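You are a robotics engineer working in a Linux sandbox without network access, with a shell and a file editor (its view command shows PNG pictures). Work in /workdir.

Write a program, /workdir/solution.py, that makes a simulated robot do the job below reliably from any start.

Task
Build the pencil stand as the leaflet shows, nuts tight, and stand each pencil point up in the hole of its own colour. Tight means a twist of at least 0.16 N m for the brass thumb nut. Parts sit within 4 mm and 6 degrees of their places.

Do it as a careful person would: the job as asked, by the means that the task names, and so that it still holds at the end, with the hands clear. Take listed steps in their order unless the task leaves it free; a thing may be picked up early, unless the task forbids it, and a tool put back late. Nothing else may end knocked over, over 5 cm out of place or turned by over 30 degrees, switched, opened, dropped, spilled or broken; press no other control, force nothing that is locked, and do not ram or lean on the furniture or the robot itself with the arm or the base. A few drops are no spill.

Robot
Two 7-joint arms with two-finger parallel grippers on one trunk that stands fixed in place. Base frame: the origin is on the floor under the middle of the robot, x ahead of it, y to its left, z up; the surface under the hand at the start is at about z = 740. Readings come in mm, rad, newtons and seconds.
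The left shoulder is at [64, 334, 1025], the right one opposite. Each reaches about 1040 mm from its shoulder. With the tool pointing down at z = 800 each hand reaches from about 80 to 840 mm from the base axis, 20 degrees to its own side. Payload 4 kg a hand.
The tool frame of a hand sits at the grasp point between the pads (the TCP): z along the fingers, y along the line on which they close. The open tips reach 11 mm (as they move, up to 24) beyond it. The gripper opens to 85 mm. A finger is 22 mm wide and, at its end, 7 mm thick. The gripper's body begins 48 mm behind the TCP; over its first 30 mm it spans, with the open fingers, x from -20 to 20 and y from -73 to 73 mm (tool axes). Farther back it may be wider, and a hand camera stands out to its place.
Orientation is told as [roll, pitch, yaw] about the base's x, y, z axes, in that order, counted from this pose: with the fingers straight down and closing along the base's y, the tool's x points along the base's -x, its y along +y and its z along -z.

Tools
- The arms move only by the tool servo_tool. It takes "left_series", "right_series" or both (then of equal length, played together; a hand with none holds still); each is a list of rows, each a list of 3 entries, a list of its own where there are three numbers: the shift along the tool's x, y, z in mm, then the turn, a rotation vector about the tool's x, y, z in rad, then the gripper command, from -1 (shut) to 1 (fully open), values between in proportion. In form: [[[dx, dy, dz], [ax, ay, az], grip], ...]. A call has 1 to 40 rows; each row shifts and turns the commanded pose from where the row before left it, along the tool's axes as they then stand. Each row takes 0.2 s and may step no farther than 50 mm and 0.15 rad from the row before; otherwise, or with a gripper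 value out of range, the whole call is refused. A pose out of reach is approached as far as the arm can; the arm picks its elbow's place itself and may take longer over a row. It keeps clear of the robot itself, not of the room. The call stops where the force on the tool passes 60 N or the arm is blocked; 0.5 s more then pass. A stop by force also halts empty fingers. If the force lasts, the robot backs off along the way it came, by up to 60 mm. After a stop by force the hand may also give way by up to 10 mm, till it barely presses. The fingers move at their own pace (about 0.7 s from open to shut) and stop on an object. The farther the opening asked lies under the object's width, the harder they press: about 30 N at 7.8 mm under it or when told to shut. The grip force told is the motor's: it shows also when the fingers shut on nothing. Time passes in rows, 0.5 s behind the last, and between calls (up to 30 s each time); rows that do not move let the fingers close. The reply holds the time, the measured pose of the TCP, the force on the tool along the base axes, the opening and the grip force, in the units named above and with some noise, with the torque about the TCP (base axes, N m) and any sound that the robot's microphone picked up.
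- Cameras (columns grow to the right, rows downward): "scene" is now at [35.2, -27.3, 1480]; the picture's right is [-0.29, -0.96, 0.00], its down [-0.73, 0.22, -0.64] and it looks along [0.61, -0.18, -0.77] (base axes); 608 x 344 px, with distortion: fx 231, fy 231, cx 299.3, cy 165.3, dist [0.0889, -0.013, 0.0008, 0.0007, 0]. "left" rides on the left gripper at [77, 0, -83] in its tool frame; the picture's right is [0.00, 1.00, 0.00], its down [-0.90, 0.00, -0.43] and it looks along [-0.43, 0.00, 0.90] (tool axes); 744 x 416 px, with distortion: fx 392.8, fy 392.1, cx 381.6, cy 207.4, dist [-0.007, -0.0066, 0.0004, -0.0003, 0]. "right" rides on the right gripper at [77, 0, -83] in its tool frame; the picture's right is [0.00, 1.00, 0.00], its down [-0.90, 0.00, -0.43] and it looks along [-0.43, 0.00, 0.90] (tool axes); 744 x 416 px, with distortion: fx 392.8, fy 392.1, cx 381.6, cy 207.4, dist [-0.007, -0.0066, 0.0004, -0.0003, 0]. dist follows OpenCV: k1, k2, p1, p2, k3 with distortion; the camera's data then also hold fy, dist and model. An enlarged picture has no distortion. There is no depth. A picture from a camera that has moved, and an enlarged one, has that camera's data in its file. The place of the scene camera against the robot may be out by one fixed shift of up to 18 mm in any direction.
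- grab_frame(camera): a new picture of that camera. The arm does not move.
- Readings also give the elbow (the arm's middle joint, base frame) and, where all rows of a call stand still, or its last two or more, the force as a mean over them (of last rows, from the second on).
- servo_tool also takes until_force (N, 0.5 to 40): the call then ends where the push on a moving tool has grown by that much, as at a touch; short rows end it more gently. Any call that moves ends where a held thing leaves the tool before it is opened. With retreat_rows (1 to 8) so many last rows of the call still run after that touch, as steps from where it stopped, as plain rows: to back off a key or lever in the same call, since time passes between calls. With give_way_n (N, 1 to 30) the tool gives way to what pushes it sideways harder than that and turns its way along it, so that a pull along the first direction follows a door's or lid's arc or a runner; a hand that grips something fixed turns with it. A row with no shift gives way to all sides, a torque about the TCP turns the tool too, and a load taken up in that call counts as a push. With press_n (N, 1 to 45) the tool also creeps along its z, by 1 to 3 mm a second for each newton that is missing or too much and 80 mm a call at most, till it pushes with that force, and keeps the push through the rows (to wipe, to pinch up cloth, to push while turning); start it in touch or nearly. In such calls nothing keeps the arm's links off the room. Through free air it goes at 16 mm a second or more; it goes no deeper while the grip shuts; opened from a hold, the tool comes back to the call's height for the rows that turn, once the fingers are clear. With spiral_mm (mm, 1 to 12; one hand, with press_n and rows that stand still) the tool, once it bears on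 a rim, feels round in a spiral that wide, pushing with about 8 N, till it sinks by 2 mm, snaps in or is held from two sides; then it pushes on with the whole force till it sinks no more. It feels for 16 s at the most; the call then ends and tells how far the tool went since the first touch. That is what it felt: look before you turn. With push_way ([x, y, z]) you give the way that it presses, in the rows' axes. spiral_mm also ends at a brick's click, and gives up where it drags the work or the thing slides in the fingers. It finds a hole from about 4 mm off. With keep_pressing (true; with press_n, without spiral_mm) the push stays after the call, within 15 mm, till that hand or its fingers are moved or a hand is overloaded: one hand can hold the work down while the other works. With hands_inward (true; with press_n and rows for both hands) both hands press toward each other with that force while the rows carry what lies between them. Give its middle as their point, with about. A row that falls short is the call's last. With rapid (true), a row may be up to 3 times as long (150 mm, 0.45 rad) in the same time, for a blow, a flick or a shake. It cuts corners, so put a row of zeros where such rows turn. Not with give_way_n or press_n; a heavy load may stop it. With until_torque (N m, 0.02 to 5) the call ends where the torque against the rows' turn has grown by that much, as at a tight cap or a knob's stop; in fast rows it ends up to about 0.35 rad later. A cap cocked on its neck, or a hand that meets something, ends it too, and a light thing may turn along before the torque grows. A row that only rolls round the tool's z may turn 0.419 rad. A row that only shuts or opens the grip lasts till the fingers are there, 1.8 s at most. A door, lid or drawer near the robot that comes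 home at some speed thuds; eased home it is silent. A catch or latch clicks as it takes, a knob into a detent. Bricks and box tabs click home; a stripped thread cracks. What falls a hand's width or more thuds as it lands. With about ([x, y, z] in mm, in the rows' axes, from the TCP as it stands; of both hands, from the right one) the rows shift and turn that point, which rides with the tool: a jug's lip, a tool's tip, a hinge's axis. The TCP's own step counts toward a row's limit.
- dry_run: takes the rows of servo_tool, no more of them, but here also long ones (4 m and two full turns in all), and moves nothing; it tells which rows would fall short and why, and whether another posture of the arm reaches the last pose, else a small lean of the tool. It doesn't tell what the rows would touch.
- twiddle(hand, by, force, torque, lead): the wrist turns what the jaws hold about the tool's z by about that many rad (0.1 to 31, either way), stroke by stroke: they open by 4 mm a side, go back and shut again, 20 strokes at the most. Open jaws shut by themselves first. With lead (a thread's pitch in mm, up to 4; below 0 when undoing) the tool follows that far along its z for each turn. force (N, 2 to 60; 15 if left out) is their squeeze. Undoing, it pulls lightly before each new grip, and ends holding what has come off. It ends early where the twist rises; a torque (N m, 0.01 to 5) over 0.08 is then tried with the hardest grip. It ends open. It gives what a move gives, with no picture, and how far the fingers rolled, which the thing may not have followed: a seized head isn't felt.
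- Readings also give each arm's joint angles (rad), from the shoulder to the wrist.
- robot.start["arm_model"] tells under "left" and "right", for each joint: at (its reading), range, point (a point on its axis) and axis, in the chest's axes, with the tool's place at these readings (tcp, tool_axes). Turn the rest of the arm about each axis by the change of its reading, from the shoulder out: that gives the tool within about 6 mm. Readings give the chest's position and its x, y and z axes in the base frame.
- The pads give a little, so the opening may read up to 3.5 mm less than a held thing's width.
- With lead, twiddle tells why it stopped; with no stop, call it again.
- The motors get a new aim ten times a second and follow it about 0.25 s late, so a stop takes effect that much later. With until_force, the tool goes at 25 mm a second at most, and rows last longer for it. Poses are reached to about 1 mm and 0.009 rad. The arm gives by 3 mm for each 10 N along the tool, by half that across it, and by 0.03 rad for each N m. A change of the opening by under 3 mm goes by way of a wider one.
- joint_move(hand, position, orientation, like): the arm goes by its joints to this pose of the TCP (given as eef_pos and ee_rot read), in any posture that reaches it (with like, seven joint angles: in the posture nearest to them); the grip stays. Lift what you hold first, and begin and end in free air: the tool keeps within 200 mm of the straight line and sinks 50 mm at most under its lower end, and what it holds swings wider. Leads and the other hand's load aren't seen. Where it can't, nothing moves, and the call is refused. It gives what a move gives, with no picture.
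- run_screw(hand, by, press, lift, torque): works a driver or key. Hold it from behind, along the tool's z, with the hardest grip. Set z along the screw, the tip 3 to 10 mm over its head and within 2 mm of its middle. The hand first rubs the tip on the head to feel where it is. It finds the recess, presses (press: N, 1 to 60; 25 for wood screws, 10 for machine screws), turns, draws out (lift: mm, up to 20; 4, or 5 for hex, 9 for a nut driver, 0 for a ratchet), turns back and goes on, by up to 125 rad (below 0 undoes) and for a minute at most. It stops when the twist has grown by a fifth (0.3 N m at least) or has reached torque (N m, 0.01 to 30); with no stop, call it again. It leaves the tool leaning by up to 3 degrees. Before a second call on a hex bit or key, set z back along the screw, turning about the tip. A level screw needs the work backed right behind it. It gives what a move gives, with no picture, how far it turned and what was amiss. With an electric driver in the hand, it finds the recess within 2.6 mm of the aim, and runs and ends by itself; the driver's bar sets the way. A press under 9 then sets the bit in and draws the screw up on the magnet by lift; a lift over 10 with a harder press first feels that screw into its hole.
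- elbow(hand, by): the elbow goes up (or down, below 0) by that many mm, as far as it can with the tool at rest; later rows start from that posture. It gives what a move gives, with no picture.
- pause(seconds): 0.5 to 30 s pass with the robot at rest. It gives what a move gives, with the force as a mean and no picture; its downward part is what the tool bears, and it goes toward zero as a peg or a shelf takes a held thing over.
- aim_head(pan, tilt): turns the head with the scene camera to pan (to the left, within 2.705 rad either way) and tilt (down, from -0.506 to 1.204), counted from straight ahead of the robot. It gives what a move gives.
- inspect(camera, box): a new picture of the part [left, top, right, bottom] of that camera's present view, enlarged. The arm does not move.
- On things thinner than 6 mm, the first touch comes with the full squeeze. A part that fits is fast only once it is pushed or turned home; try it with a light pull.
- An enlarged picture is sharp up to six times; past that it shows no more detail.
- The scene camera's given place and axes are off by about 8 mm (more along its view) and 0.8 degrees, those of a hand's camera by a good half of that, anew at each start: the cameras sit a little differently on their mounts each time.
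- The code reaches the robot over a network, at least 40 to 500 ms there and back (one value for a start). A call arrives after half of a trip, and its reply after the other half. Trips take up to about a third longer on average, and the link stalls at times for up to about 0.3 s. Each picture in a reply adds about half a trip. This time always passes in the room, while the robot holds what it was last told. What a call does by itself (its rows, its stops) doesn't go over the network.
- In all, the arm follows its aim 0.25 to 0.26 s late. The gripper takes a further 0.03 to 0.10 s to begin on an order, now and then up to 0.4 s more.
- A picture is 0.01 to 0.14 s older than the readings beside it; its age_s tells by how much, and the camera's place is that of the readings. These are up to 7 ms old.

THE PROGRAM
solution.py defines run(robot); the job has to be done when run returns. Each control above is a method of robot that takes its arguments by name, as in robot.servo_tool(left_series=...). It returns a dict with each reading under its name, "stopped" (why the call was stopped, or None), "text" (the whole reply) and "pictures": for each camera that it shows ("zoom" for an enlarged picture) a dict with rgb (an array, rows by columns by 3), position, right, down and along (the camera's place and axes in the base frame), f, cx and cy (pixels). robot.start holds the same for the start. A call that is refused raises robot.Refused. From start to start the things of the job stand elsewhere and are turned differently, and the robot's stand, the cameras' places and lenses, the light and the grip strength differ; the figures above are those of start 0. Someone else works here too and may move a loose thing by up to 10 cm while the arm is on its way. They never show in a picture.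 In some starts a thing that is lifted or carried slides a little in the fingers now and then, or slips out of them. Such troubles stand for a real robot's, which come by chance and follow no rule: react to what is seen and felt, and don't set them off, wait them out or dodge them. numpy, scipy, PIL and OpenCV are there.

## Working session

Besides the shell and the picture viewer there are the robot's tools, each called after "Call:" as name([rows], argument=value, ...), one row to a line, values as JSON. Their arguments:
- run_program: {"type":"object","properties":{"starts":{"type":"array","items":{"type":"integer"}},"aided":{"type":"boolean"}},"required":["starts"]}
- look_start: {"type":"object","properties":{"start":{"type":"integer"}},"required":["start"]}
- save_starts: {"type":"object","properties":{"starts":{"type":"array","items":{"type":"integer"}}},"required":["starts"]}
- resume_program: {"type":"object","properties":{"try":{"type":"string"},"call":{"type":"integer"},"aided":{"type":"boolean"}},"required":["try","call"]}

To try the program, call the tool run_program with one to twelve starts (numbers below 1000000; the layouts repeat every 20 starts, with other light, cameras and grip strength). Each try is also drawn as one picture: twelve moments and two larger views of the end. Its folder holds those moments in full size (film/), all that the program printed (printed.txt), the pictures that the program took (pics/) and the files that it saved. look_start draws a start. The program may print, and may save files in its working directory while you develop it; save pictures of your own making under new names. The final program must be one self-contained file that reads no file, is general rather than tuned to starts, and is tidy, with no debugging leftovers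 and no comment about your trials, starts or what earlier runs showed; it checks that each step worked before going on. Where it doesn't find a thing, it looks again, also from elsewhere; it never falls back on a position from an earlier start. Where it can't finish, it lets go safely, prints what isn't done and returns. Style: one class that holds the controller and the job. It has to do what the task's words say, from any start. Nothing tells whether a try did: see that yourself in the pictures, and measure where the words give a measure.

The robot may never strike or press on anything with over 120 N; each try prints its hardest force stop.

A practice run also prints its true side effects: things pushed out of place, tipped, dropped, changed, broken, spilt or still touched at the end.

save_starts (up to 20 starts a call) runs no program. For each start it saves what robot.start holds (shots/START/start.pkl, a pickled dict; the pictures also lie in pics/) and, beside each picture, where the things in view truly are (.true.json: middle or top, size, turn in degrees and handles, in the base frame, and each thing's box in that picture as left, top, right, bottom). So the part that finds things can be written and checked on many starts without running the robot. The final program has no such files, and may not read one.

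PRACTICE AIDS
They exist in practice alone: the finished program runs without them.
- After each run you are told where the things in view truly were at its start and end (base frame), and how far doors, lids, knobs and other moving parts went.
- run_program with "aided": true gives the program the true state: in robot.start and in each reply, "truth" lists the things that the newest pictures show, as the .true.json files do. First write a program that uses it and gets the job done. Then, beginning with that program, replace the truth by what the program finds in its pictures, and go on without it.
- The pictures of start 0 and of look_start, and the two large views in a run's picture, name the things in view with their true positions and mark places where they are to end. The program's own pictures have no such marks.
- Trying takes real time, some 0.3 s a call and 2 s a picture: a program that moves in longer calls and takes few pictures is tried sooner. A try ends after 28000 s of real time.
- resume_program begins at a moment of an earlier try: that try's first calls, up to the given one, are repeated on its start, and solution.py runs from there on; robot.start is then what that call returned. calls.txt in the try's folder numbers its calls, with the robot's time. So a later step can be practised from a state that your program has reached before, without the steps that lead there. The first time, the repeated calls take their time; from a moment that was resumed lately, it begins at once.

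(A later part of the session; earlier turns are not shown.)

Call:
run_program(starts=[0,21,24,27,35,37,38,39,23,33,34,28])

```text
start 0: the program ran to its end; ended at 1962 s after 684 calls; force stops 0; side effects: none; picture: runs/018_start0/film.png
truly, at the start (base frame, mm): stone stand base middle [612.0, -211.0, 786.0], turned -90.0 degrees; walnut spacer middle [656.0, 45.0, 773.0], turned 45.0 degrees; walnut spacer middle [766.0, -34.0, 765.0], turned -28.0 degrees; walnut spacer middle [650.0, -94.0, 765.0], turned -180.0 degrees; colour wheel ring middle [630.0, 168.0, 764.0], turned -15.0 degrees; teal brush cup middle [796.0, 99.0, 782.0], turned 91.0 degrees; signal red pencil middle [681.0, -507.0, 760.0], turned 175.0 degrees; bright orange pencil middle [694.0, -383.0, 760.0], turned 175.0 degrees; canary yellow pencil middle [679.0, -582.0, 760.0], turned -5.0 degrees; meadow green pencil middle [688.0, -433.0, 760.0], turned 175.0 degrees; lake teal pencil middle [699.0, -333.0, 760.0], turned 175.0 degrees; true blue pencil middle [683.0, -533.0, 760.0], turned -5.0 degrees; royal purple pencil middle [686.0, -458.0, 760.0], turned 175.0 degrees; lotus pink pencil middle [675.0, -607.0, 760.0], turned 175.0 degrees; chalk white pencil middle [694.0, -408.0, 760.0], turned 175.0 degrees; mist grey pencil middle [677.0, -557.0, 760.0], turned 175.0 degrees
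truly, at the end (base frame, mm): stone stand base middle [612.0, -211.0, 786.0], turned -91.0 degrees; walnut spacer middle [622.0, -177.0, 791.0], turned 42.0 degrees; walnut spacer middle [577.0, -220.0, 791.0], turned -25.0 degrees; walnut spacer middle [636.0, -236.0, 791.0], turned 167.0 degrees; colour wheel ring middle [611.0, -211.0, 820.0], turned 29.0 degrees; teal brush cup middle [611.0, -212.0, 808.0], turned 70.0 degrees; signal red pencil middle [584.0, -162.0, 843.0], turned 176.0 degrees; bright orange pencil middle [612.0, -155.0, 843.0], turned 153.0 degrees; canary yellow pencil middle [640.0, -163.0, 843.0], turned -72.0 degrees; meadow green pencil middle [660.0, -183.0, 843.0], turned 92.0 degrees; lake teal pencil middle [668.0, -212.0, 843.0], turned -134.0 degrees; true blue pencil middle [660.0, -240.0, 843.0], turned 0.0 degrees; royal purple pencil middle [639.0, -260.0, 843.0], turned 22.0 degrees; lotus pink pencil middle [611.0, -267.0, 843.0], turned 134.0 degrees; chalk white pencil middle [583.0, -259.0, 843.0], turned 159.0 degrees; mist grey pencil middle [563.0, -239.0, 843.0], turned 72.0 degrees
Trouble with nut 1: the nut slipped out of the right hand.
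Trouble with nut 1: a hand was stopped on its way: stopped in row 1 (right hand): the held thing left the tool; the commanded pose is now the measured one.
Trouble with the yellow pencil: the pencil has moved.
Trouble at the end: a hand was stopped on its way: right hand out of reach, approached as far as the arm can.
Trouble at the end: a hand was stopped on its way: right hand out of reach, approached as far as the arm can.
24 1961.6 684

start 21: the program ran to its end; ended at 457 s after 185 calls; force stops 1, the hardest at 64 N; side effects: none; picture: runs/018_start21/film.png
truly, at the start (base frame, mm): stone stand base middle [649.0, -204.0, 786.0], turned 175.0 degrees; walnut spacer middle [471.0, -41.0, 748.0], turned -80.0 degrees; walnut spacer middle [549.0, 1.0, 773.0], turned -136.0 degrees; walnut spacer middle [580.0, -68.0, 773.0], turned -17.0 degrees; colour wheel ring middle [589.0, 162.0, 764.0], turned -15.0 degrees; teal brush cup middle [433.0, 80.0, 782.0], turned -147.0 degrees; signal red pencil middle [600.0, -524.0, 760.0], turned 178.0 degrees; bright orange pencil middle [606.0, -400.0, 760.0], turned 178.0 degrees; canary yellow pencil middle [601.0, -600.0, 760.0], turned -2.0 degrees; meadow green pencil middle [602.0, -450.0, 760.0], turned 178.0 degrees; lake teal pencil middle [607.0, -350.0, 760.0], turned 178.0 degrees; true blue pencil middle [603.0, -550.0, 760.0], turned -2.0 degrees; royal purple pencil middle [601.0, -475.0, 760.0], turned 178.0 degrees; lotus pink pencil middle [598.0, -624.0, 760.0], turned 178.0 degrees; chalk white pencil middle [607.0, -425.0, 760.0], turned 178.0 degrees; mist grey pencil middle [598.0, -574.0, 760.0], turned 178.0 degrees
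truly, at the end (base frame, mm): stone stand base middle [649.0, -204.0, 786.0], turned 175.0 degrees; walnut spacer middle [643.0, -169.0, 791.0], turned -49.0 degrees; walnut spacer middle [622.0, -228.0, 791.0], turned -147.0 degrees; walnut spacer middle [682.0, -216.0, 791.0], turned -33.0 degrees; colour wheel ring middle [532.0, -562.0, 767.0], turned -89.0 degrees; teal brush cup middle [433.0, 80.0, 782.0], turned -147.0 degrees; signal red pencil middle [602.0, -534.0, 762.0], turned -180.0 degrees; bright orange pencil middle [604.0, -410.0, 760.0], turned 179.0 degrees; canary yellow pencil middle [609.0, -610.0, 760.0], turned -1.0 degrees; meadow green pencil middle [602.0, -460.0, 760.0], turned 179.0 degrees; lake teal pencil middle [605.0, -360.0, 760.0], turned 179.0 degrees; true blue pencil middle [602.0, -554.0, 762.0], turned 6.0 degrees; royal purple pencil middle [606.0, -486.0, 760.0], turned 179.0 degrees; lotus pink pencil middle [600.0, -635.0, 760.0], turned 180.0 degrees; chalk white pencil middle [606.0, -435.0, 760.0], turned 179.0 degrees; mist grey pencil middle [603.0, -582.0, 762.0], turned -178.0 degrees
Trouble with spacer 3: the spacer did not go home.
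Trouble with ring 1: the ring did not go home.
Trouble with ring 1: the right hand was stopped: stopped in row 1 (right hand): the force on the tool passed its limit at 64 N (the readings are from after the stop); the commanded pose is now the measured one.
Trouble with ring 1: no ring is to be seen.
Trouble with ring 1: no ring is to be seen.
Trouble with ring 1: no ring is to be seen.
Trouble with ring 1: no ring is to be seen.
Not done: ring 1, nut 1, nut 2, nut 3, cup 1, the red pencil, the orange pencil, the yellow pencil, the green pencil, the teal pencil, the blue pencil, the purple pencil, the pink pencil, the white pencil, the grey pencil, the black pencil, the brown pencil.
7 456.7 185

start 24: the program ran to its end; ended at 1727 s after 658 calls; force stops 0; side effects: none; picture: runs/018_start24/film.png
truly, at the start (base frame, mm): stone stand base middle [563.0, -197.0, 786.0], turned -83.0 degrees; walnut spacer middle [675.0, -59.0, 773.0], turned 15.0 degrees; walnut spacer middle [705.0, -132.0, 765.0], turned -97.0 degrees; walnut spacer middle [716.0, 134.0, 765.0], turned -48.0 degrees; colour wheel ring middle [588.0, 160.0, 764.0], turned -15.0 degrees; teal brush cup middle [730.0, 22.0, 760.0], turned 87.0 degrees; signal red pencil middle [589.0, -529.0, 760.0], turned 175.0 degrees; bright orange pencil middle [602.0, -405.0, 760.0], turned 175.0 degrees; canary yellow pencil middle [587.0, -604.0, 760.0], turned -5.0 degrees; meadow green pencil middle [596.0, -454.0, 760.0], turned 175.0 degrees; lake teal pencil middle [606.0, -355.0, 760.0], turned 175.0 degrees; true blue pencil middle [591.0, -554.0, 760.0], turned -5.0 degrees; royal purple pencil middle [593.0, -479.0, 760.0], turned 175.0 degrees; lotus pink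 pencil middle [583.0, -629.0, 760.0], turned 175.0 degrees; chalk white pencil middle [602.0, -430.0, 760.0], turned 175.0 degrees; mist grey pencil middle [585.0, -579.0, 760.0], turned 175.0 degrees
truly, at the end (base frame, mm): stone stand base middle [564.0, -198.0, 786.0], turned -83.0 degrees; walnut spacer middle [532.0, -211.0, 791.0], turned -6.0 degrees; walnut spacer middle [592.0, -220.0, 791.0], turned -105.0 degrees; walnut spacer middle [569.0, -163.0, 791.0], turned -68.0 degrees; colour wheel ring middle [564.0, -197.0, 820.0], turned 37.0 degrees; teal brush cup middle [564.0, -197.0, 808.0], turned 31.0 degrees; signal red pencil middle [530.0, -152.0, 843.0], turned 177.0 degrees; bright orange pencil middle [557.0, -142.0, 843.0], turned 163.0 degrees; canary yellow pencil middle [586.0, -145.0, 843.0], turned -54.0 degrees; meadow green pencil middle [608.0, -164.0, 843.0], turned 79.0 degrees; lake teal pencil middle [620.0, -191.0, 843.0], turned -142.0 degrees; true blue pencil middle [616.0, -220.0, 843.0], turned 29.0 degrees; royal purple pencil middle [597.0, -242.0, 843.0], turned 172.0 degrees; lotus pink pencil middle [570.0, -253.0, 843.0], turned 154.0 degrees; chalk white pencil middle [542.0, -249.0, 843.0], turned 128.0 degrees; mist grey pencil middle [520.0, -231.0, 843.0], turned -17.0 degrees
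Trouble at the end: a hand was stopped on its way: right hand out of reach, approached as far as the arm can.
Trouble at the end: a hand was stopped on its way: right hand out of reach, approached as far as the arm can.
24 1727.1 658

start 27: the program ran to its end; ended at 1916 s after 706 calls; force stops 0; side effects: none; picture: runs/018_start27/film.png
truly, at the start (base frame, mm): stone stand base middle [569.0, -206.0, 786.0], turned -8.0 degrees; walnut spacer middle [414.0, -216.0, 765.0], turned -45.0 degrees; walnut spacer middle [469.0, -86.0, 748.0], turned 88.0 degrees; walnut spacer middle [696.0, -64.0, 765.0], turned -34.0 degrees; colour wheel ring middle [588.0, 160.0, 764.0], turned -15.0 degrees; teal brush cup middle [715.0, -128.0, 782.0], turned 135.0 degrees; signal red pencil middle [608.0, -515.0, 760.0], turned -179.0 degrees; bright orange pencil middle [608.0, -390.0, 760.0], turned -179.0 degrees; canary yellow pencil middle [613.0, -590.0, 760.0], turned 1.0 degrees; meadow green pencil middle [607.0, -440.0, 760.0], turned -179.0 degrees; lake teal pencil middle [608.0, -340.0, 760.0], turned -179.0 degrees; true blue pencil middle [612.0, -540.0, 760.0], turned 1.0 degrees; royal purple pencil middle [607.0, -465.0, 760.0], turned -179.0 degrees; lotus pink pencil middle [611.0, -615.0, 760.0], turned -179.0 degrees; chalk white pencil middle [611.0, -415.0, 760.0], turned -179.0 degrees; mist grey pencil middle [609.0, -565.0, 760.0], turned -179.0 degrees
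truly, at the end (base frame, mm): stone stand base middle [571.0, -207.0, 786.0], turned -9.0 degrees; walnut spacer middle [599.0, -186.0, 791.0], turned -50.0 degrees; walnut spacer middle [538.0, -193.0, 791.0], turned 100.0 degrees; walnut spacer middle [574.0, -242.0, 791.0], turned -104.0 degrees; colour wheel ring middle [570.0, -207.0, 820.0], turned -8.0 degrees; teal brush cup middle [570.0, -207.0, 808.0], turned 133.0 degrees; signal red pencil middle [578.0, -152.0, 843.0], turned 136.0 degrees; bright orange pencil middle [605.0, -163.0, 843.0], turned 114.0 degrees; canary yellow pencil middle [623.0, -186.0, 843.0], turned -87.0 degrees; meadow green pencil middle [626.0, -215.0, 843.0], turned -137.0 degrees; lake teal pencil middle [615.0, -242.0, 844.0], turned -100.0 degrees; true blue pencil middle [591.0, -260.0, 843.0], turned -124.0 degrees; royal purple pencil middle [562.0, -263.0, 843.0], turned 111.0 degrees; lotus pink pencil middle [535.0, -251.0, 844.0], turned 163.0 degrees; chalk white pencil middle [518.0, -228.0, 843.0], turned 51.0 degrees; mist grey pencil middle [515.0, -199.0, 843.0], turned -144.0 degrees
Trouble with spacer 2: the spacer did not go home.
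Trouble at the end: a hand was stopped on its way: right hand out of reach, approached as far as the arm can.
Trouble at the end: a hand was stopped on its way: right hand out of reach, approached as far as the arm can.
24 1916.0 706

start 35: the program ran to its end; ended at 502 s after 181 calls; force stops 0; side effects: none; picture: runs/018_start35/film.png
truly, at the start (base frame, mm): stone stand base middle [670.0, -213.0, 786.0], turned 87.0 degrees; walnut spacer middle [458.0, -184.0, 765.0], turned 58.0 degrees; walnut spacer middle [454.0, -109.0, 765.0], turned 44.0 degrees; walnut spacer middle [451.0, -17.0, 765.0], turned -45.0 degrees; colour wheel ring middle [588.0, 160.0, 764.0], turned -15.0 degrees; teal brush cup middle [655.0, -117.0, 776.0], turned -49.0 degrees; signal red pencil middle [606.0, -533.0, 760.0], turned 174.0 degrees; bright orange pencil middle [621.0, -409.0, 760.0], turned 174.0 degrees; canary yellow pencil middle [603.0, -608.0, 760.0], turned -6.0 degrees; meadow green pencil middle [614.0, -458.0, 760.0], turned 174.0 degrees; lake teal pencil middle [626.0, -359.0, 760.0], turned 174.0 degrees; true blue pencil middle [608.0, -558.0, 760.0], turned -6.0 degrees; royal purple pencil middle [611.0, -483.0, 760.0], turned 174.0 degrees; lotus pink pencil middle [598.0, -632.0, 760.0], turned 174.0 degrees; chalk white pencil middle [620.0, -434.0, 760.0], turned 174.0 degrees; mist grey pencil middle [601.0, -582.0, 760.0], turned 174.0 degrees
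truly, at the end (base frame, mm): stone stand base middle [670.0, -213.0, 786.0], turned 87.0 degrees; walnut spacer middle [704.0, -206.0, 791.0], turned 30.0 degrees; walnut spacer middle [660.0, -247.0, 791.0], turned 32.0 degrees; walnut spacer middle [647.0, -186.0, 791.0], turned -51.0 degrees; colour wheel ring middle [351.0, 82.0, 744.0], turned 0.0 degrees; teal brush cup middle [655.0, -117.0, 776.0], turned -49.0 degrees; signal red pencil middle [606.0, -533.0, 760.0], turned 174.0 degrees; bright orange pencil middle [621.0, -409.0, 760.0], turned 174.0 degrees; canary yellow pencil middle [603.0, -608.0, 760.0], turned -6.0 degrees; meadow green pencil middle [614.0, -458.0, 760.0], turned 174.0 degrees; lake teal pencil middle [626.0, -359.0, 760.0], turned 174.0 degrees; true blue pencil middle [608.0, -558.0, 760.0], turned -6.0 degrees; royal purple pencil middle [611.0, -483.0, 760.0], turned 174.0 degrees; lotus pink pencil middle [598.0, -632.0, 760.0], turned 174.0 degrees; chalk white pencil middle [620.0, -434.0, 760.0], turned 174.0 degrees; mist grey pencil middle [601.0, -582.0, 760.0], turned 174.0 degrees
Trouble with ring 1: the ring slipped out of the right hand.
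Trouble with ring 1: the ring did not go home.
Trouble with ring 1: the ring is not where it was.
Trouble with ring 1: the ring is not where it was.
Trouble with ring 1: the ring is not where it was.
Trouble with ring 1: the ring is not where it was.
Not done: ring 1, nut 1, nut 2, nut 3, cup 1, the red pencil, the orange pencil, the yellow pencil, the green pencil, the teal pencil, the blue pencil, the purple pencil, the pink pencil, the white pencil, the grey pencil, the black pencil, the brown pencil.
7 502.0 181

start 37: the program ran to its end; ended at 391 s after 172 calls; force stops 0; side effects: none; picture: runs/018_start37/film.png
truly, at the start (base frame, mm): stone stand base middle [573.0, -174.0, 786.0], turned -87.0 degrees; walnut spacer middle [688.0, -206.0, 765.0], turned -66.0 degrees; walnut spacer middle [733.0, -98.0, 765.0], turned -44.0 degrees; walnut spacer middle [434.0, -99.0, 765.0], turned 173.0 degrees; colour wheel ring middle [608.0, 158.0, 764.0], turned -20.0 degrees; teal brush cup middle [554.0, -53.0, 790.0], turned 76.0 degrees; signal red pencil middle [638.0, -503.0, 760.0], turned -173.0 degrees; bright orange pencil middle [625.0, -379.0, 760.0], turned -173.0 degrees; canary yellow pencil middle [651.0, -577.0, 760.0], turned 7.0 degrees; meadow green pencil middle [629.0, -428.0, 760.0], turned -173.0 degrees; lake teal pencil middle [619.0, -329.0, 760.0], turned -173.0 degrees; true blue pencil middle [645.0, -527.0, 760.0], turned 7.0 degrees; royal purple pencil middle [632.0, -453.0, 760.0], turned -173.0 degrees; lotus pink pencil middle [652.0, -602.0, 760.0], turned -173.0 degrees; chalk white pencil middle [630.0, -403.0, 760.0], turned -173.0 degrees; mist grey pencil middle [644.0, -552.0, 760.0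], turned -173.0 degrees
truly, at the end (base frame, mm): stone stand base middle [573.0, -174.0, 786.0], turned -87.0 degrees; walnut spacer middle [600.0, -197.0, 791.0], turned -59.0 degrees; walnut spacer middle [580.0, -139.0, 791.0], turned -49.0 degrees; walnut spacer middle [539.0, -184.0, 791.0], turned 161.0 degrees; colour wheel ring middle [352.0, 82.0, 744.0], turned 0.0 degrees; teal brush cup middle [554.0, -53.0, 790.0], turned 76.0 degrees; signal red pencil middle [638.0, -503.0, 760.0], turned -173.0 degrees; bright orange pencil middle [625.0, -379.0, 760.0], turned -173.0 degrees; canary yellow pencil middle [651.0, -577.0, 760.0], turned 7.0 degrees; meadow green pencil middle [629.0, -428.0, 760.0], turned -173.0 degrees; lake teal pencil middle [619.0, -329.0, 760.0], turned -173.0 degrees; true blue pencil middle [645.0, -527.0, 760.0], turned 7.0 degrees; royal purple pencil middle [632.0, -453.0, 760.0], turned -173.0 degrees; chalk white pencil middle [630.0, -403.0, 760.0], turned -173.0 degrees; mist grey pencil middle [644.0, -552.0, 760.0], turned -173.0 degrees; coal black pencil middle [637.0, -478.0, 760.0], turned 7.0 degrees
Trouble with ring 1: the ring did not go home.
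Trouble with ring 1: the ring is not where it was.
Trouble with ring 1: the ring is not where it was.
Trouble with ring 1: the ring is not where it was.
Trouble with ring 1: the ring is not where it was.
Trouble with ring 1: the ring is not where it was.
Not done: ring 1, nut 1, nut 2, nut 3, cup 1, the red pencil, the orange pencil, the yellow pencil, the green pencil, the teal pencil, the blue pencil, the purple pencil, the pink pencil, the white pencil, the grey pencil, the black pencil, the brown pencil.
Trouble at the end: a hand was stopped on its way: right hand out of reach, approached as far as the arm can.
Trouble at the end: a hand was stopped on its way: right hand out of reach, approached as far as the arm can.
7 391.0 172

start 38: the program ran to its end; ended at 1176 s after 283 calls; force stops 0; side effects: none; picture: runs/018_start38/film.png
truly, at the start (base frame, mm): stone stand base middle [577.0, -209.0, 786.0], turned -94.0 degrees; walnut spacer middle [641.0, -87.0, 765.0], turned -6.0 degrees; walnut spacer middle [412.0, 22.0, 765.0], turned -92.0 degrees; walnut spacer middle [696.0, -81.0, 765.0], turned 92.0 degrees; colour wheel ring middle [585.0, 199.0, 764.0], turned -17.0 degrees; teal brush cup middle [611.0, 68.0, 790.0], turned 139.0 degrees; signal red pencil middle [612.0, -510.0, 760.0], turned -173.0 degrees; bright orange pencil middle [600.0, -386.0, 760.0], turned -173.0 degrees; canary yellow pencil middle [625.0, -584.0, 760.0], turned 7.0 degrees; meadow green pencil middle [604.0, -435.0, 760.0], turned -173.0 degrees; lake teal pencil middle [595.0, -336.0, 760.0], turned -173.0 degrees; true blue pencil middle [619.0, -534.0, 760.0], turned 7.0 degrees; royal purple pencil middle [607.0, -460.0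, 760.0], turned -173.0 degrees; lotus pink pencil middle [626.0, -609.0, 760.0], turned -173.0 degrees; chalk white pencil middle [605.0, -410.0, 760.0], turned -173.0 degrees; mist grey pencil middle [618.0, -560.0, 760.0], turned -173.0 degrees
truly, at the end (base frame, mm): stone stand base middle [577.0, -208.0, 786.0], turned -96.0 degrees; walnut spacer middle [590.0, -175.0, 791.0], turned -6.0 degrees; walnut spacer middle [542.0, -214.0, 791.0], turned -155.0 degrees; walnut spacer middle [600.0, -236.0, 791.0], turned 75.0 degrees; colour wheel ring middle [577.0, -208.0, 820.0], turned 144.0 degrees; teal brush cup middle [611.0, 68.0, 790.0], turned 139.0 degrees; signal red pencil middle [612.0, -510.0, 760.0], turned -173.0 degrees; bright orange pencil middle [600.0, -386.0, 760.0], turned -173.0 degrees; canary yellow pencil middle [625.0, -584.0, 760.0], turned 7.0 degrees; meadow green pencil middle [604.0, -435.0, 760.0], turned -173.0 degrees; lake teal pencil middle [595.0, -336.0, 760.0], turned -173.0 degrees; true blue pencil middle [619.0, -534.0, 760.0], turned 7.0 degrees; royal purple pencil middle [607.0, -460.0, 760.0], turned -173.0 degrees; lotus pink pencil middle [626.0, -609.0, 760.0], turned -173.0 degrees; chalk white pencil middle [605.0, -410.0, 760.0], turned -173.0 degrees; mist grey pencil middle [618.0, -560.0, 760.0], turned -173.0 degrees
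Trouble with nut 2: the nut slipped out of the right hand.
Trouble with cup 1: the cup is not where it was.
Trouble with cup 1: the cup is not where it was.
Trouble with cup 1: no cup is to be seen.
Trouble with cup 1: no cup is to be seen.
Trouble with cup 1: the cup is not where it was.
Trouble with cup 1: no cup is to be seen.
Not done: cup 1, the red pencil, the orange pencil, the yellow pencil, the green pencil, the teal pencil, the blue pencil, the purple pencil, the pink pencil, the white pencil, the grey pencil, the black pencil, the brown pencil.
Trouble at the end: a hand was stopped on its way: right hand out of reach, approached as far as the arm can.
Trouble at the end: a hand was stopped on its way: right hand out of reach, approached as far as the arm can.
11 1176.3 283

start 39: the program ran to its end; ended at 1788 s after 659 calls; force stops 0; side effects: none; picture: runs/018_start39/film.png
truly, at the start (base frame, mm): stone stand base middle [564.0, -239.0, 786.0], turned -85.0 degrees; walnut spacer middle [536.0, 13.0, 773.0], turned 117.0 degrees; walnut spacer middle [538.0, -83.0, 773.0], turned -28.0 degrees; walnut spacer middle [401.0, -34.0, 765.0], turned -83.0 degrees; colour wheel ring middle [620.0, 134.0, 764.0], turned -14.0 degrees; teal brush cup middle [584.0, -19.0, 790.0], turned -174.0 degrees; signal red pencil middle [621.0, -574.0, 760.0], turned -168.0 degrees; bright orange pencil middle [596.0, -451.0, 760.0], turned -168.0 degrees; canary yellow pencil middle [640.0, -647.0, 760.0], turned 12.0 degrees; meadow green pencil middle [605.0, -501.0, 760.0], turned -168.0 degrees; lake teal pencil middle [586.0, -403.0, 760.0], turned -168.0 degrees; true blue pencil middle [630.0, -598.0, 760.0], turned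 12.0 degrees; royal purple pencil middle [610.0, -525.0, 760.0], turned -168.0 degrees; lotus pink pencil middle [644.0, -671.0, 760.0], turned -168.0 degrees; chalk white pencil middle [604.0, -475.0, 760.0], turned -168.0 degrees; mist grey pencil middle [631.0, -623.0, 760.0], turned -168.0 degrees
truly, at the end (base frame, mm): stone stand base middle [564.0, -239.0, 786.0], turned -86.0 degrees; walnut spacer middle [530.0, -250.0, 791.0], turned 124.0 degrees; walnut spacer middle [590.0, -262.0, 791.0], turned -56.0 degrees; walnut spacer middle [570.0, -203.0, 791.0], turned -114.0 degrees; colour wheel ring middle [563.0, -238.0, 820.0], turned 35.0 degrees; teal brush cup middle [564.0, -237.0, 808.0], turned 169.0 degrees; signal red pencil middle [531.0, -192.0, 843.0], turned -177.0 degrees; bright orange pencil middle [559.0, -182.0, 843.0], turned 123.0 degrees; canary yellow pencil middle [587.0, -188.0, 843.0], turned -80.0 degrees; meadow green pencil middle [609.0, -206.0, 843.0], turned 83.0 degrees; lake teal pencil middle [619.0, -234.0, 843.0], turned -125.0 degrees; true blue pencil middle [614.0, -262.0, 843.0], turned 33.0 degrees; royal purple pencil middle [595.0, -285.0, 844.0], turned -122.0 degrees; lotus pink pencil middle [567.0, -294.0, 843.0], turned 147.0 degrees; chalk white pencil middle [539.0, -289.0, 843.0], turned 87.0 degrees; mist grey pencil middle [518.0, -271.0, 843.0], turned 93.0 degrees
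Trouble at the end: a hand was stopped on its way: right hand out of reach, approached as far as the arm can.
Trouble at the end: a hand was stopped on its way: right hand out of reach, approached as far as the arm can.
24 1788.3 659

start 23: the program ran to its end; ended at 1664 s after 626 calls; force stops 0; side effects: none; picture: runs/018_start23/film.png
truly, at the start (base frame, mm): stone stand base middle [507.0, -204.0, 786.0], turned -177.0 degrees; walnut spacer middle [715.0, 102.0, 765.0], turned -39.0 degrees; walnut spacer middle [717.0, -19.0, 765.0], turned 72.0 degrees; walnut spacer middle [552.0, 34.0, 773.0], turned 19.0 degrees; colour wheel ring middle [589.0, 154.0, 764.0], turned -19.0 degrees; teal brush cup middle [636.0, -140.0, 782.0], turned -97.0 degrees; signal red pencil middle [596.0, -495.0, 760.0], turned 179.0 degrees; bright orange pencil middle [600.0, -370.0, 760.0], turned 179.0 degrees; canary yellow pencil middle [599.0, -570.0, 760.0], turned -1.0 degrees; meadow green pencil middle [597.0, -420.0, 760.0], turned 179.0 degrees; lake teal pencil middle [600.0, -320.0, 760.0], turned 179.0 degrees; true blue pencil middle [599.0, -520.0, 760.0], turned -1.0 degrees; royal purple pencil middle [597.0, -445.0, 760.0], turned 179.0 degrees; lotus pink pencil middle [596.0, -595.0, 760.0], turned 179.0 degrees; chalk white pencil middle [601.0, -395.0, 760.0], turned 179.0 degrees; mist grey pencil middle [595.0, -545.0, 760.0], turned 179.0 degrees
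truly, at the end (base frame, mm): stone stand base middle [507.0, -202.0, 786.0], turned -177.0 degrees; walnut spacer middle [495.0, -169.0, 791.0], turned -41.0 degrees; walnut spacer middle [483.0, -229.0, 791.0], turned 58.0 degrees; walnut spacer middle [542.0, -210.0, 791.0], turned -3.0 degrees; colour wheel ring middle [507.0, -202.0, 820.0], turned 63.0 degrees; teal brush cup middle [506.0, -202.0, 808.0], turned -89.0 degrees; signal red pencil middle [456.0, -177.0, 843.0], turned -143.0 degrees; bright orange pencil middle [476.0, -155.0, 843.0], turned -178.0 degrees; canary yellow pencil middle [503.0, -146.0, 844.0], turned 167.0 degrees; meadow green pencil middle [532.0, -152.0, 843.0], turned 114.0 degrees; lake teal pencil middle [554.0, -172.0, 843.0], turned 109.0 degrees; true blue pencil middle [562.0, -199.0, 843.0], turned 109.0 degrees; royal purple pencil middle [557.0, -227.0, 843.0], turned 167.0 degrees; lotus pink pencil middle [538.0, -249.0, 843.0], turned 134.0 degrees; chalk white pencil middle [509.0, -258.0, 844.0], turned -149.0 degrees; mist grey pencil middle [482.0, -252.0, 843.0], turned 118.0 degrees
Trouble with nut 3: the nut did not get tight.
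Trouble at the end: a hand was stopped on its way: right hand out of reach, approached as far as the arm can.
Trouble at the end: a hand was stopped on its way: right hand out of reach, approached as far as the arm can.
24 1664.1 626

start 33: the program ran to its end; ended at 781 s after 259 calls; force stops 0; side effects: none; picture: runs/018_start33/film.png
truly, at the start (base frame, mm): stone stand base middle [656.0, -305.0, 786.0], turned -166.0 degrees; walnut spacer middle [508.0, -346.0, 765.0], turned 116.0 degrees; walnut spacer middle [720.0, -121.0, 765.0], turned 120.0 degrees; walnut spacer middle [563.0, -135.0, 773.0], turned 160.0 degrees; colour wheel ring middle [588.0, 60.0, 764.0], turned -15.0 degrees; teal brush cup middle [446.0, -166.0, 782.0], turned -18.0 degrees; signal red pencil middle [618.0, -627.0, 760.0], turned 178.0 degrees; bright orange pencil middle [625.0, -502.0, 760.0], turned 178.0 degrees; canary yellow pencil middle [619.0, -702.0, 760.0], turned -2.0 degrees; meadow green pencil middle [621.0, -552.0, 760.0], turned 178.0 degrees; lake teal pencil middle [627.0, -452.0, 760.0], turned 178.0 degrees; true blue pencil middle [621.0, -652.0, 760.0], turned -2.0 degrees; royal purple pencil middle [620.0, -577.0, 760.0], turned 178.0 degrees; lotus pink pencil middle [615.0, -727.0, 760.0], turned 178.0 degrees; chalk white pencil middle [626.0, -527.0, 760.0], turned 178.0 degrees; mist grey pencil middle [616.0, -677.0, 760.0], turned 178.0 degrees
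truly, at the end (base frame, mm): stone stand base middle [658.0, -304.0, 786.0], turned -163.0 degrees; walnut spacer middle [694.0, -303.0, 791.0], turned 112.0 degrees; walnut spacer middle [640.0, -274.0, 791.0], turned 122.0 degrees; walnut spacer middle [642.0, -335.0, 791.0], turned 161.0 degrees; colour wheel ring middle [659.0, -304.0, 820.0], turned 76.0 degrees; teal brush cup middle [446.0, -166.0, 782.0], turned -18.0 degrees; signal red pencil middle [618.0, -627.0, 760.0], turned 178.0 degrees; bright orange pencil middle [625.0, -502.0, 760.0], turned 178.0 degrees; canary yellow pencil middle [619.0, -702.0, 760.0], turned -2.0 degrees; meadow green pencil middle [621.0, -552.0, 760.0], turned 178.0 degrees; lake teal pencil middle [627.0, -452.0, 760.0], turned 178.0 degrees; true blue pencil middle [621.0, -652.0, 760.0], turned -2.0 degrees; royal purple pencil middle [620.0, -577.0, 760.0], turned 178.0 degrees; lotus pink pencil middle [615.0, -727.0, 760.0], turned 178.0 degrees; chalk white pencil middle [626.0, -527.0, 760.0], turned 178.0 degrees; mist grey pencil middle [616.0, -677.0, 760.0], turned 178.0 degrees
Trouble with nut 2: the nut did not get tight.
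Trouble with nut 2: the nut is not where it was.
Trouble with nut 2: the fingers did not close on the nut.
Trouble with nut 2: the fingers did not close on the nut.
Trouble with nut 2: the nut is not where it was.
Trouble with nut 2: the fingers did not close on the nut.
Not done: nut 2, nut 3, cup 1, the red pencil, the orange pencil, the yellow pencil, the green pencil, the teal pencil, the blue pencil, the purple pencil, the pink pencil, the white pencil, the grey pencil, the black pencil, the brown pencil.
9 781.4 259

start 34: the program ran to its end; ended at 100 s after 37 calls; force stops 0; side effects: none; picture: runs/018_start34/film.png
truly, at the start (base frame, mm): stone stand base middle [502.0, -199.0, 786.0], turned 86.0 degrees; walnut spacer middle [494.0, 117.0, 765.0], turned 86.0 degrees; walnut spacer middle [446.0, 25.0, 765.0], turned 159.0 degrees; walnut spacer middle [633.0, -198.0, 765.0], turned 161.0 degrees; colour wheel ring middle [638.0, 160.0, 764.0], turned -15.0 degrees; teal brush cup middle [768.0, -178.0, 782.0], turned 2.0 degrees; signal red pencil middle [677.0, -530.0, 760.0], turned -177.0 degrees; bright orange pencil middle [672.0, -405.0, 760.0], turned -177.0 degrees; canary yellow pencil middle [686.0, -604.0, 760.0], turned 3.0 degrees; meadow green pencil middle [673.0, -455.0, 760.0], turned -177.0 degrees; lake teal pencil middle [669.0, -355.0, 760.0], turned -177.0 degrees; true blue pencil middle [683.0, -554.0, 760.0], turned 3.0 degrees; royal purple pencil middle [674.0, -480.0, 760.0], turned -177.0 degrees; lotus pink pencil middle [685.0, -629.0, 760.0], turned -177.0 degrees; chalk white pencil middle [676.0, -429.0, 760.0], turned -177.0 degrees; mist grey pencil middle [680.0, -579.0, 760.0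], turned -177.0 degrees
truly, at the end (base frame, mm): stone stand base middle [502.0, -199.0, 786.0], turned 86.0 degrees; walnut spacer middle [494.0, 117.0, 765.0], turned 86.0 degrees; walnut spacer middle [446.0, 25.0, 765.0], turned 159.0 degrees; walnut spacer middle [633.0, -198.0, 765.0], turned 161.0 degrees; colour wheel ring middle [638.0, 160.0, 764.0], turned -15.0 degrees; teal brush cup middle [768.0, -178.0, 782.0], turned 2.0 degrees; signal red pencil middle [677.0, -530.0, 760.0], turned -177.0 degrees; bright orange pencil middle [672.0, -405.0, 760.0], turned -177.0 degrees; canary yellow pencil middle [686.0, -604.0, 760.0], turned 3.0 degrees; meadow green pencil middle [673.0, -455.0, 760.0], turned -177.0 degrees; lake teal pencil middle [669.0, -355.0, 760.0], turned -177.0 degrees; true blue pencil middle [683.0, -554.0, 760.0], turned 3.0 degrees; royal purple pencil middle [674.0, -480.0, 760.0], turned -177.0 degrees; lotus pink pencil middle [685.0, -629.0, 760.0], turned -177.0 degrees; chalk white pencil middle [676.0, -429.0, 760.0], turned -177.0 degrees; mist grey pencil middle [680.0, -579.0, 760.0], turned -177.0 degrees
Trouble with base 1: a hand was stopped on its way: right hand out of reach, approached as far as the arm can.
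Trouble with base 1: a hand was stopped on its way: right hand out of reach, approached as far as the arm can.
Trouble with base 1: a hand was stopped on its way: right hand out of reach, approached as far as the arm can.
Trouble with base 1: a hand was stopped on its way: right hand out of reach, approached as far as the arm can.
Trouble with base 1: a hand was stopped on its way: right hand out of reach, approached as far as the arm can.
Trouble with base 1: a hand was stopped on its way: right hand out of reach, approached as far as the arm can.
Not done: base 1, spacer 1, spacer 2, spacer 3, ring 1, nut 1, nut 2, nut 3, cup 1, the red pencil, the orange pencil, the yellow pencil, the green pencil, the teal pencil, the blue pencil, the purple pencil, the pink pencil, the white pencil, the grey pencil, the black pencil, the brown pencil.
Trouble at the end: a hand was stopped on its way: right hand out of reach, approached as far as the arm can.
4 100.3 37

start 28: the program ran to its end; ended at 1942 s after 647 calls; force stops 0; side effects: none; picture: runs/018_start28/film.png
truly, at the start (base frame, mm): stone stand base middle [645.0, -187.0, 786.0], turned -65.0 degrees; walnut spacer middle [671.0, -1.0, 773.0], turned 0.0 degrees; walnut spacer middle [523.0, -175.0, 765.0], turned 24.0 degrees; walnut spacer middle [398.0, 55.0, 765.0], turned 179.0 degrees; colour wheel ring middle [588.0, 160.0, 764.0], turned -15.0 degrees; teal brush cup middle [723.0, 67.0, 782.0], turned -129.0 degrees; signal red pencil middle [635.0, -516.0, 760.0], turned -176.0 degrees; bright orange pencil middle [628.0, -391.0, 760.0], turned -176.0 degrees; canary yellow pencil middle [644.0, -590.0, 760.0], turned 4.0 degrees; meadow green pencil middle [630.0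, -441.0, 760.0], turned -176.0 degrees; lake teal pencil middle [625.0, -341.0, 760.0], turned -176.0 degrees; true blue pencil middle [640.0, -540.0, 760.0], turned 4.0 degrees; royal purple pencil middle [631.0, -466.0, 760.0], turned -176.0 degrees; lotus pink pencil middle [644.0, -615.0, 760.0], turned -176.0 degrees; chalk white pencil middle [632.0, -416.0, 760.0], turned -176.0 degrees; mist grey pencil middle [638.0, -566.0, 760.0], turned -176.0 degrees
truly, at the end (base frame, mm): stone stand base middle [646.0, -187.0, 786.0], turned -65.0 degrees; walnut spacer middle [619.0, -210.0, 791.0], turned -14.0 degrees; walnut spacer middle [680.0, -199.0, 791.0], turned 9.0 degrees; walnut spacer middle [640.0, -153.0, 791.0], turned 142.0 degrees; colour wheel ring middle [647.0, -188.0, 820.0], turned 55.0 degrees; teal brush cup middle [646.0, -188.0, 808.0], turned -149.0 degrees; signal red pencil middle [600.0, -155.0, 843.0], turned -174.0 degrees; bright orange pencil middle [624.0, -137.0, 843.0], turned 152.0 degrees; canary yellow pencil middle [651.0, -132.0, 843.0], turned -40.0 degrees; meadow green pencil middle [679.0, -142.0, 843.0], turned 70.0 degrees; lake teal pencil middle [697.0, -164.0, 843.0], turned 50.0 degrees; true blue pencil middle [702.0, -193.0, 843.0], turned 31.0 degrees; royal purple pencil middle [692.0, -220.0, 843.0], turned -156.0 degrees; lotus pink pencil middle [670.0, -239.0, 843.0], turned 174.0 degrees; chalk white pencil middle [641.0, -244.0, 843.0], turned 116.0 degrees; mist grey pencil middle [614.0, -233.0, 843.0], turned 106.0 degrees
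Trouble with cup 1: the cup slipped out of the right hand.
Trouble with cup 1: a hand was stopped on its way: stopped in row 1 (right hand): the held thing left the tool; the commanded pose is now the measured one.
Trouble with the red pencil: it found no way there; nothing moved.
24 1941.4 646
```

```bash
cd /workdir; ls; ls dev; wc -l dev/p*.py; ls runs | tail -20
```

```text
__pycache__
dev
pics
runs
shots
solution.py
start0
tmp
base.py
build.sh
ctl0.py
data.py
ed.py
final_tail.py
harness.py
kin.py
lg.py
lib.py
mont.py
p1_geom.py
p2_vision.py
p3_parts.py
p3b_pencils.py
p4_plan.py
p5_job.py
p6_parts.py
p7_pencils.py
p8_top.py
pm.py
survey_run.py
tail_full.py
tail_parts.py
tail_pen.py
tail_survey.py
vis0.py
  115 dev/p1_geom.py
  236 dev/p2_vision.py
  235 dev/p3_parts.py
  147 dev/p3b_pencils.py
   72 dev/p4_plan.py
  351 dev/p5_job.py
  189 dev/p6_parts.py
  181 dev/p7_pencils.py
   60 dev/p8_top.py
   10 dev/pm.py
 1596 total
015_start0
015_start12
016_start0
016_start12
017_start0
017_start12
017_start14
017_start15
018_start0
018_start21
018_start23
018_start24
018_start27
018_start28
018_start33
018_start34
018_start35
018_start37
018_start38
018_start39
```

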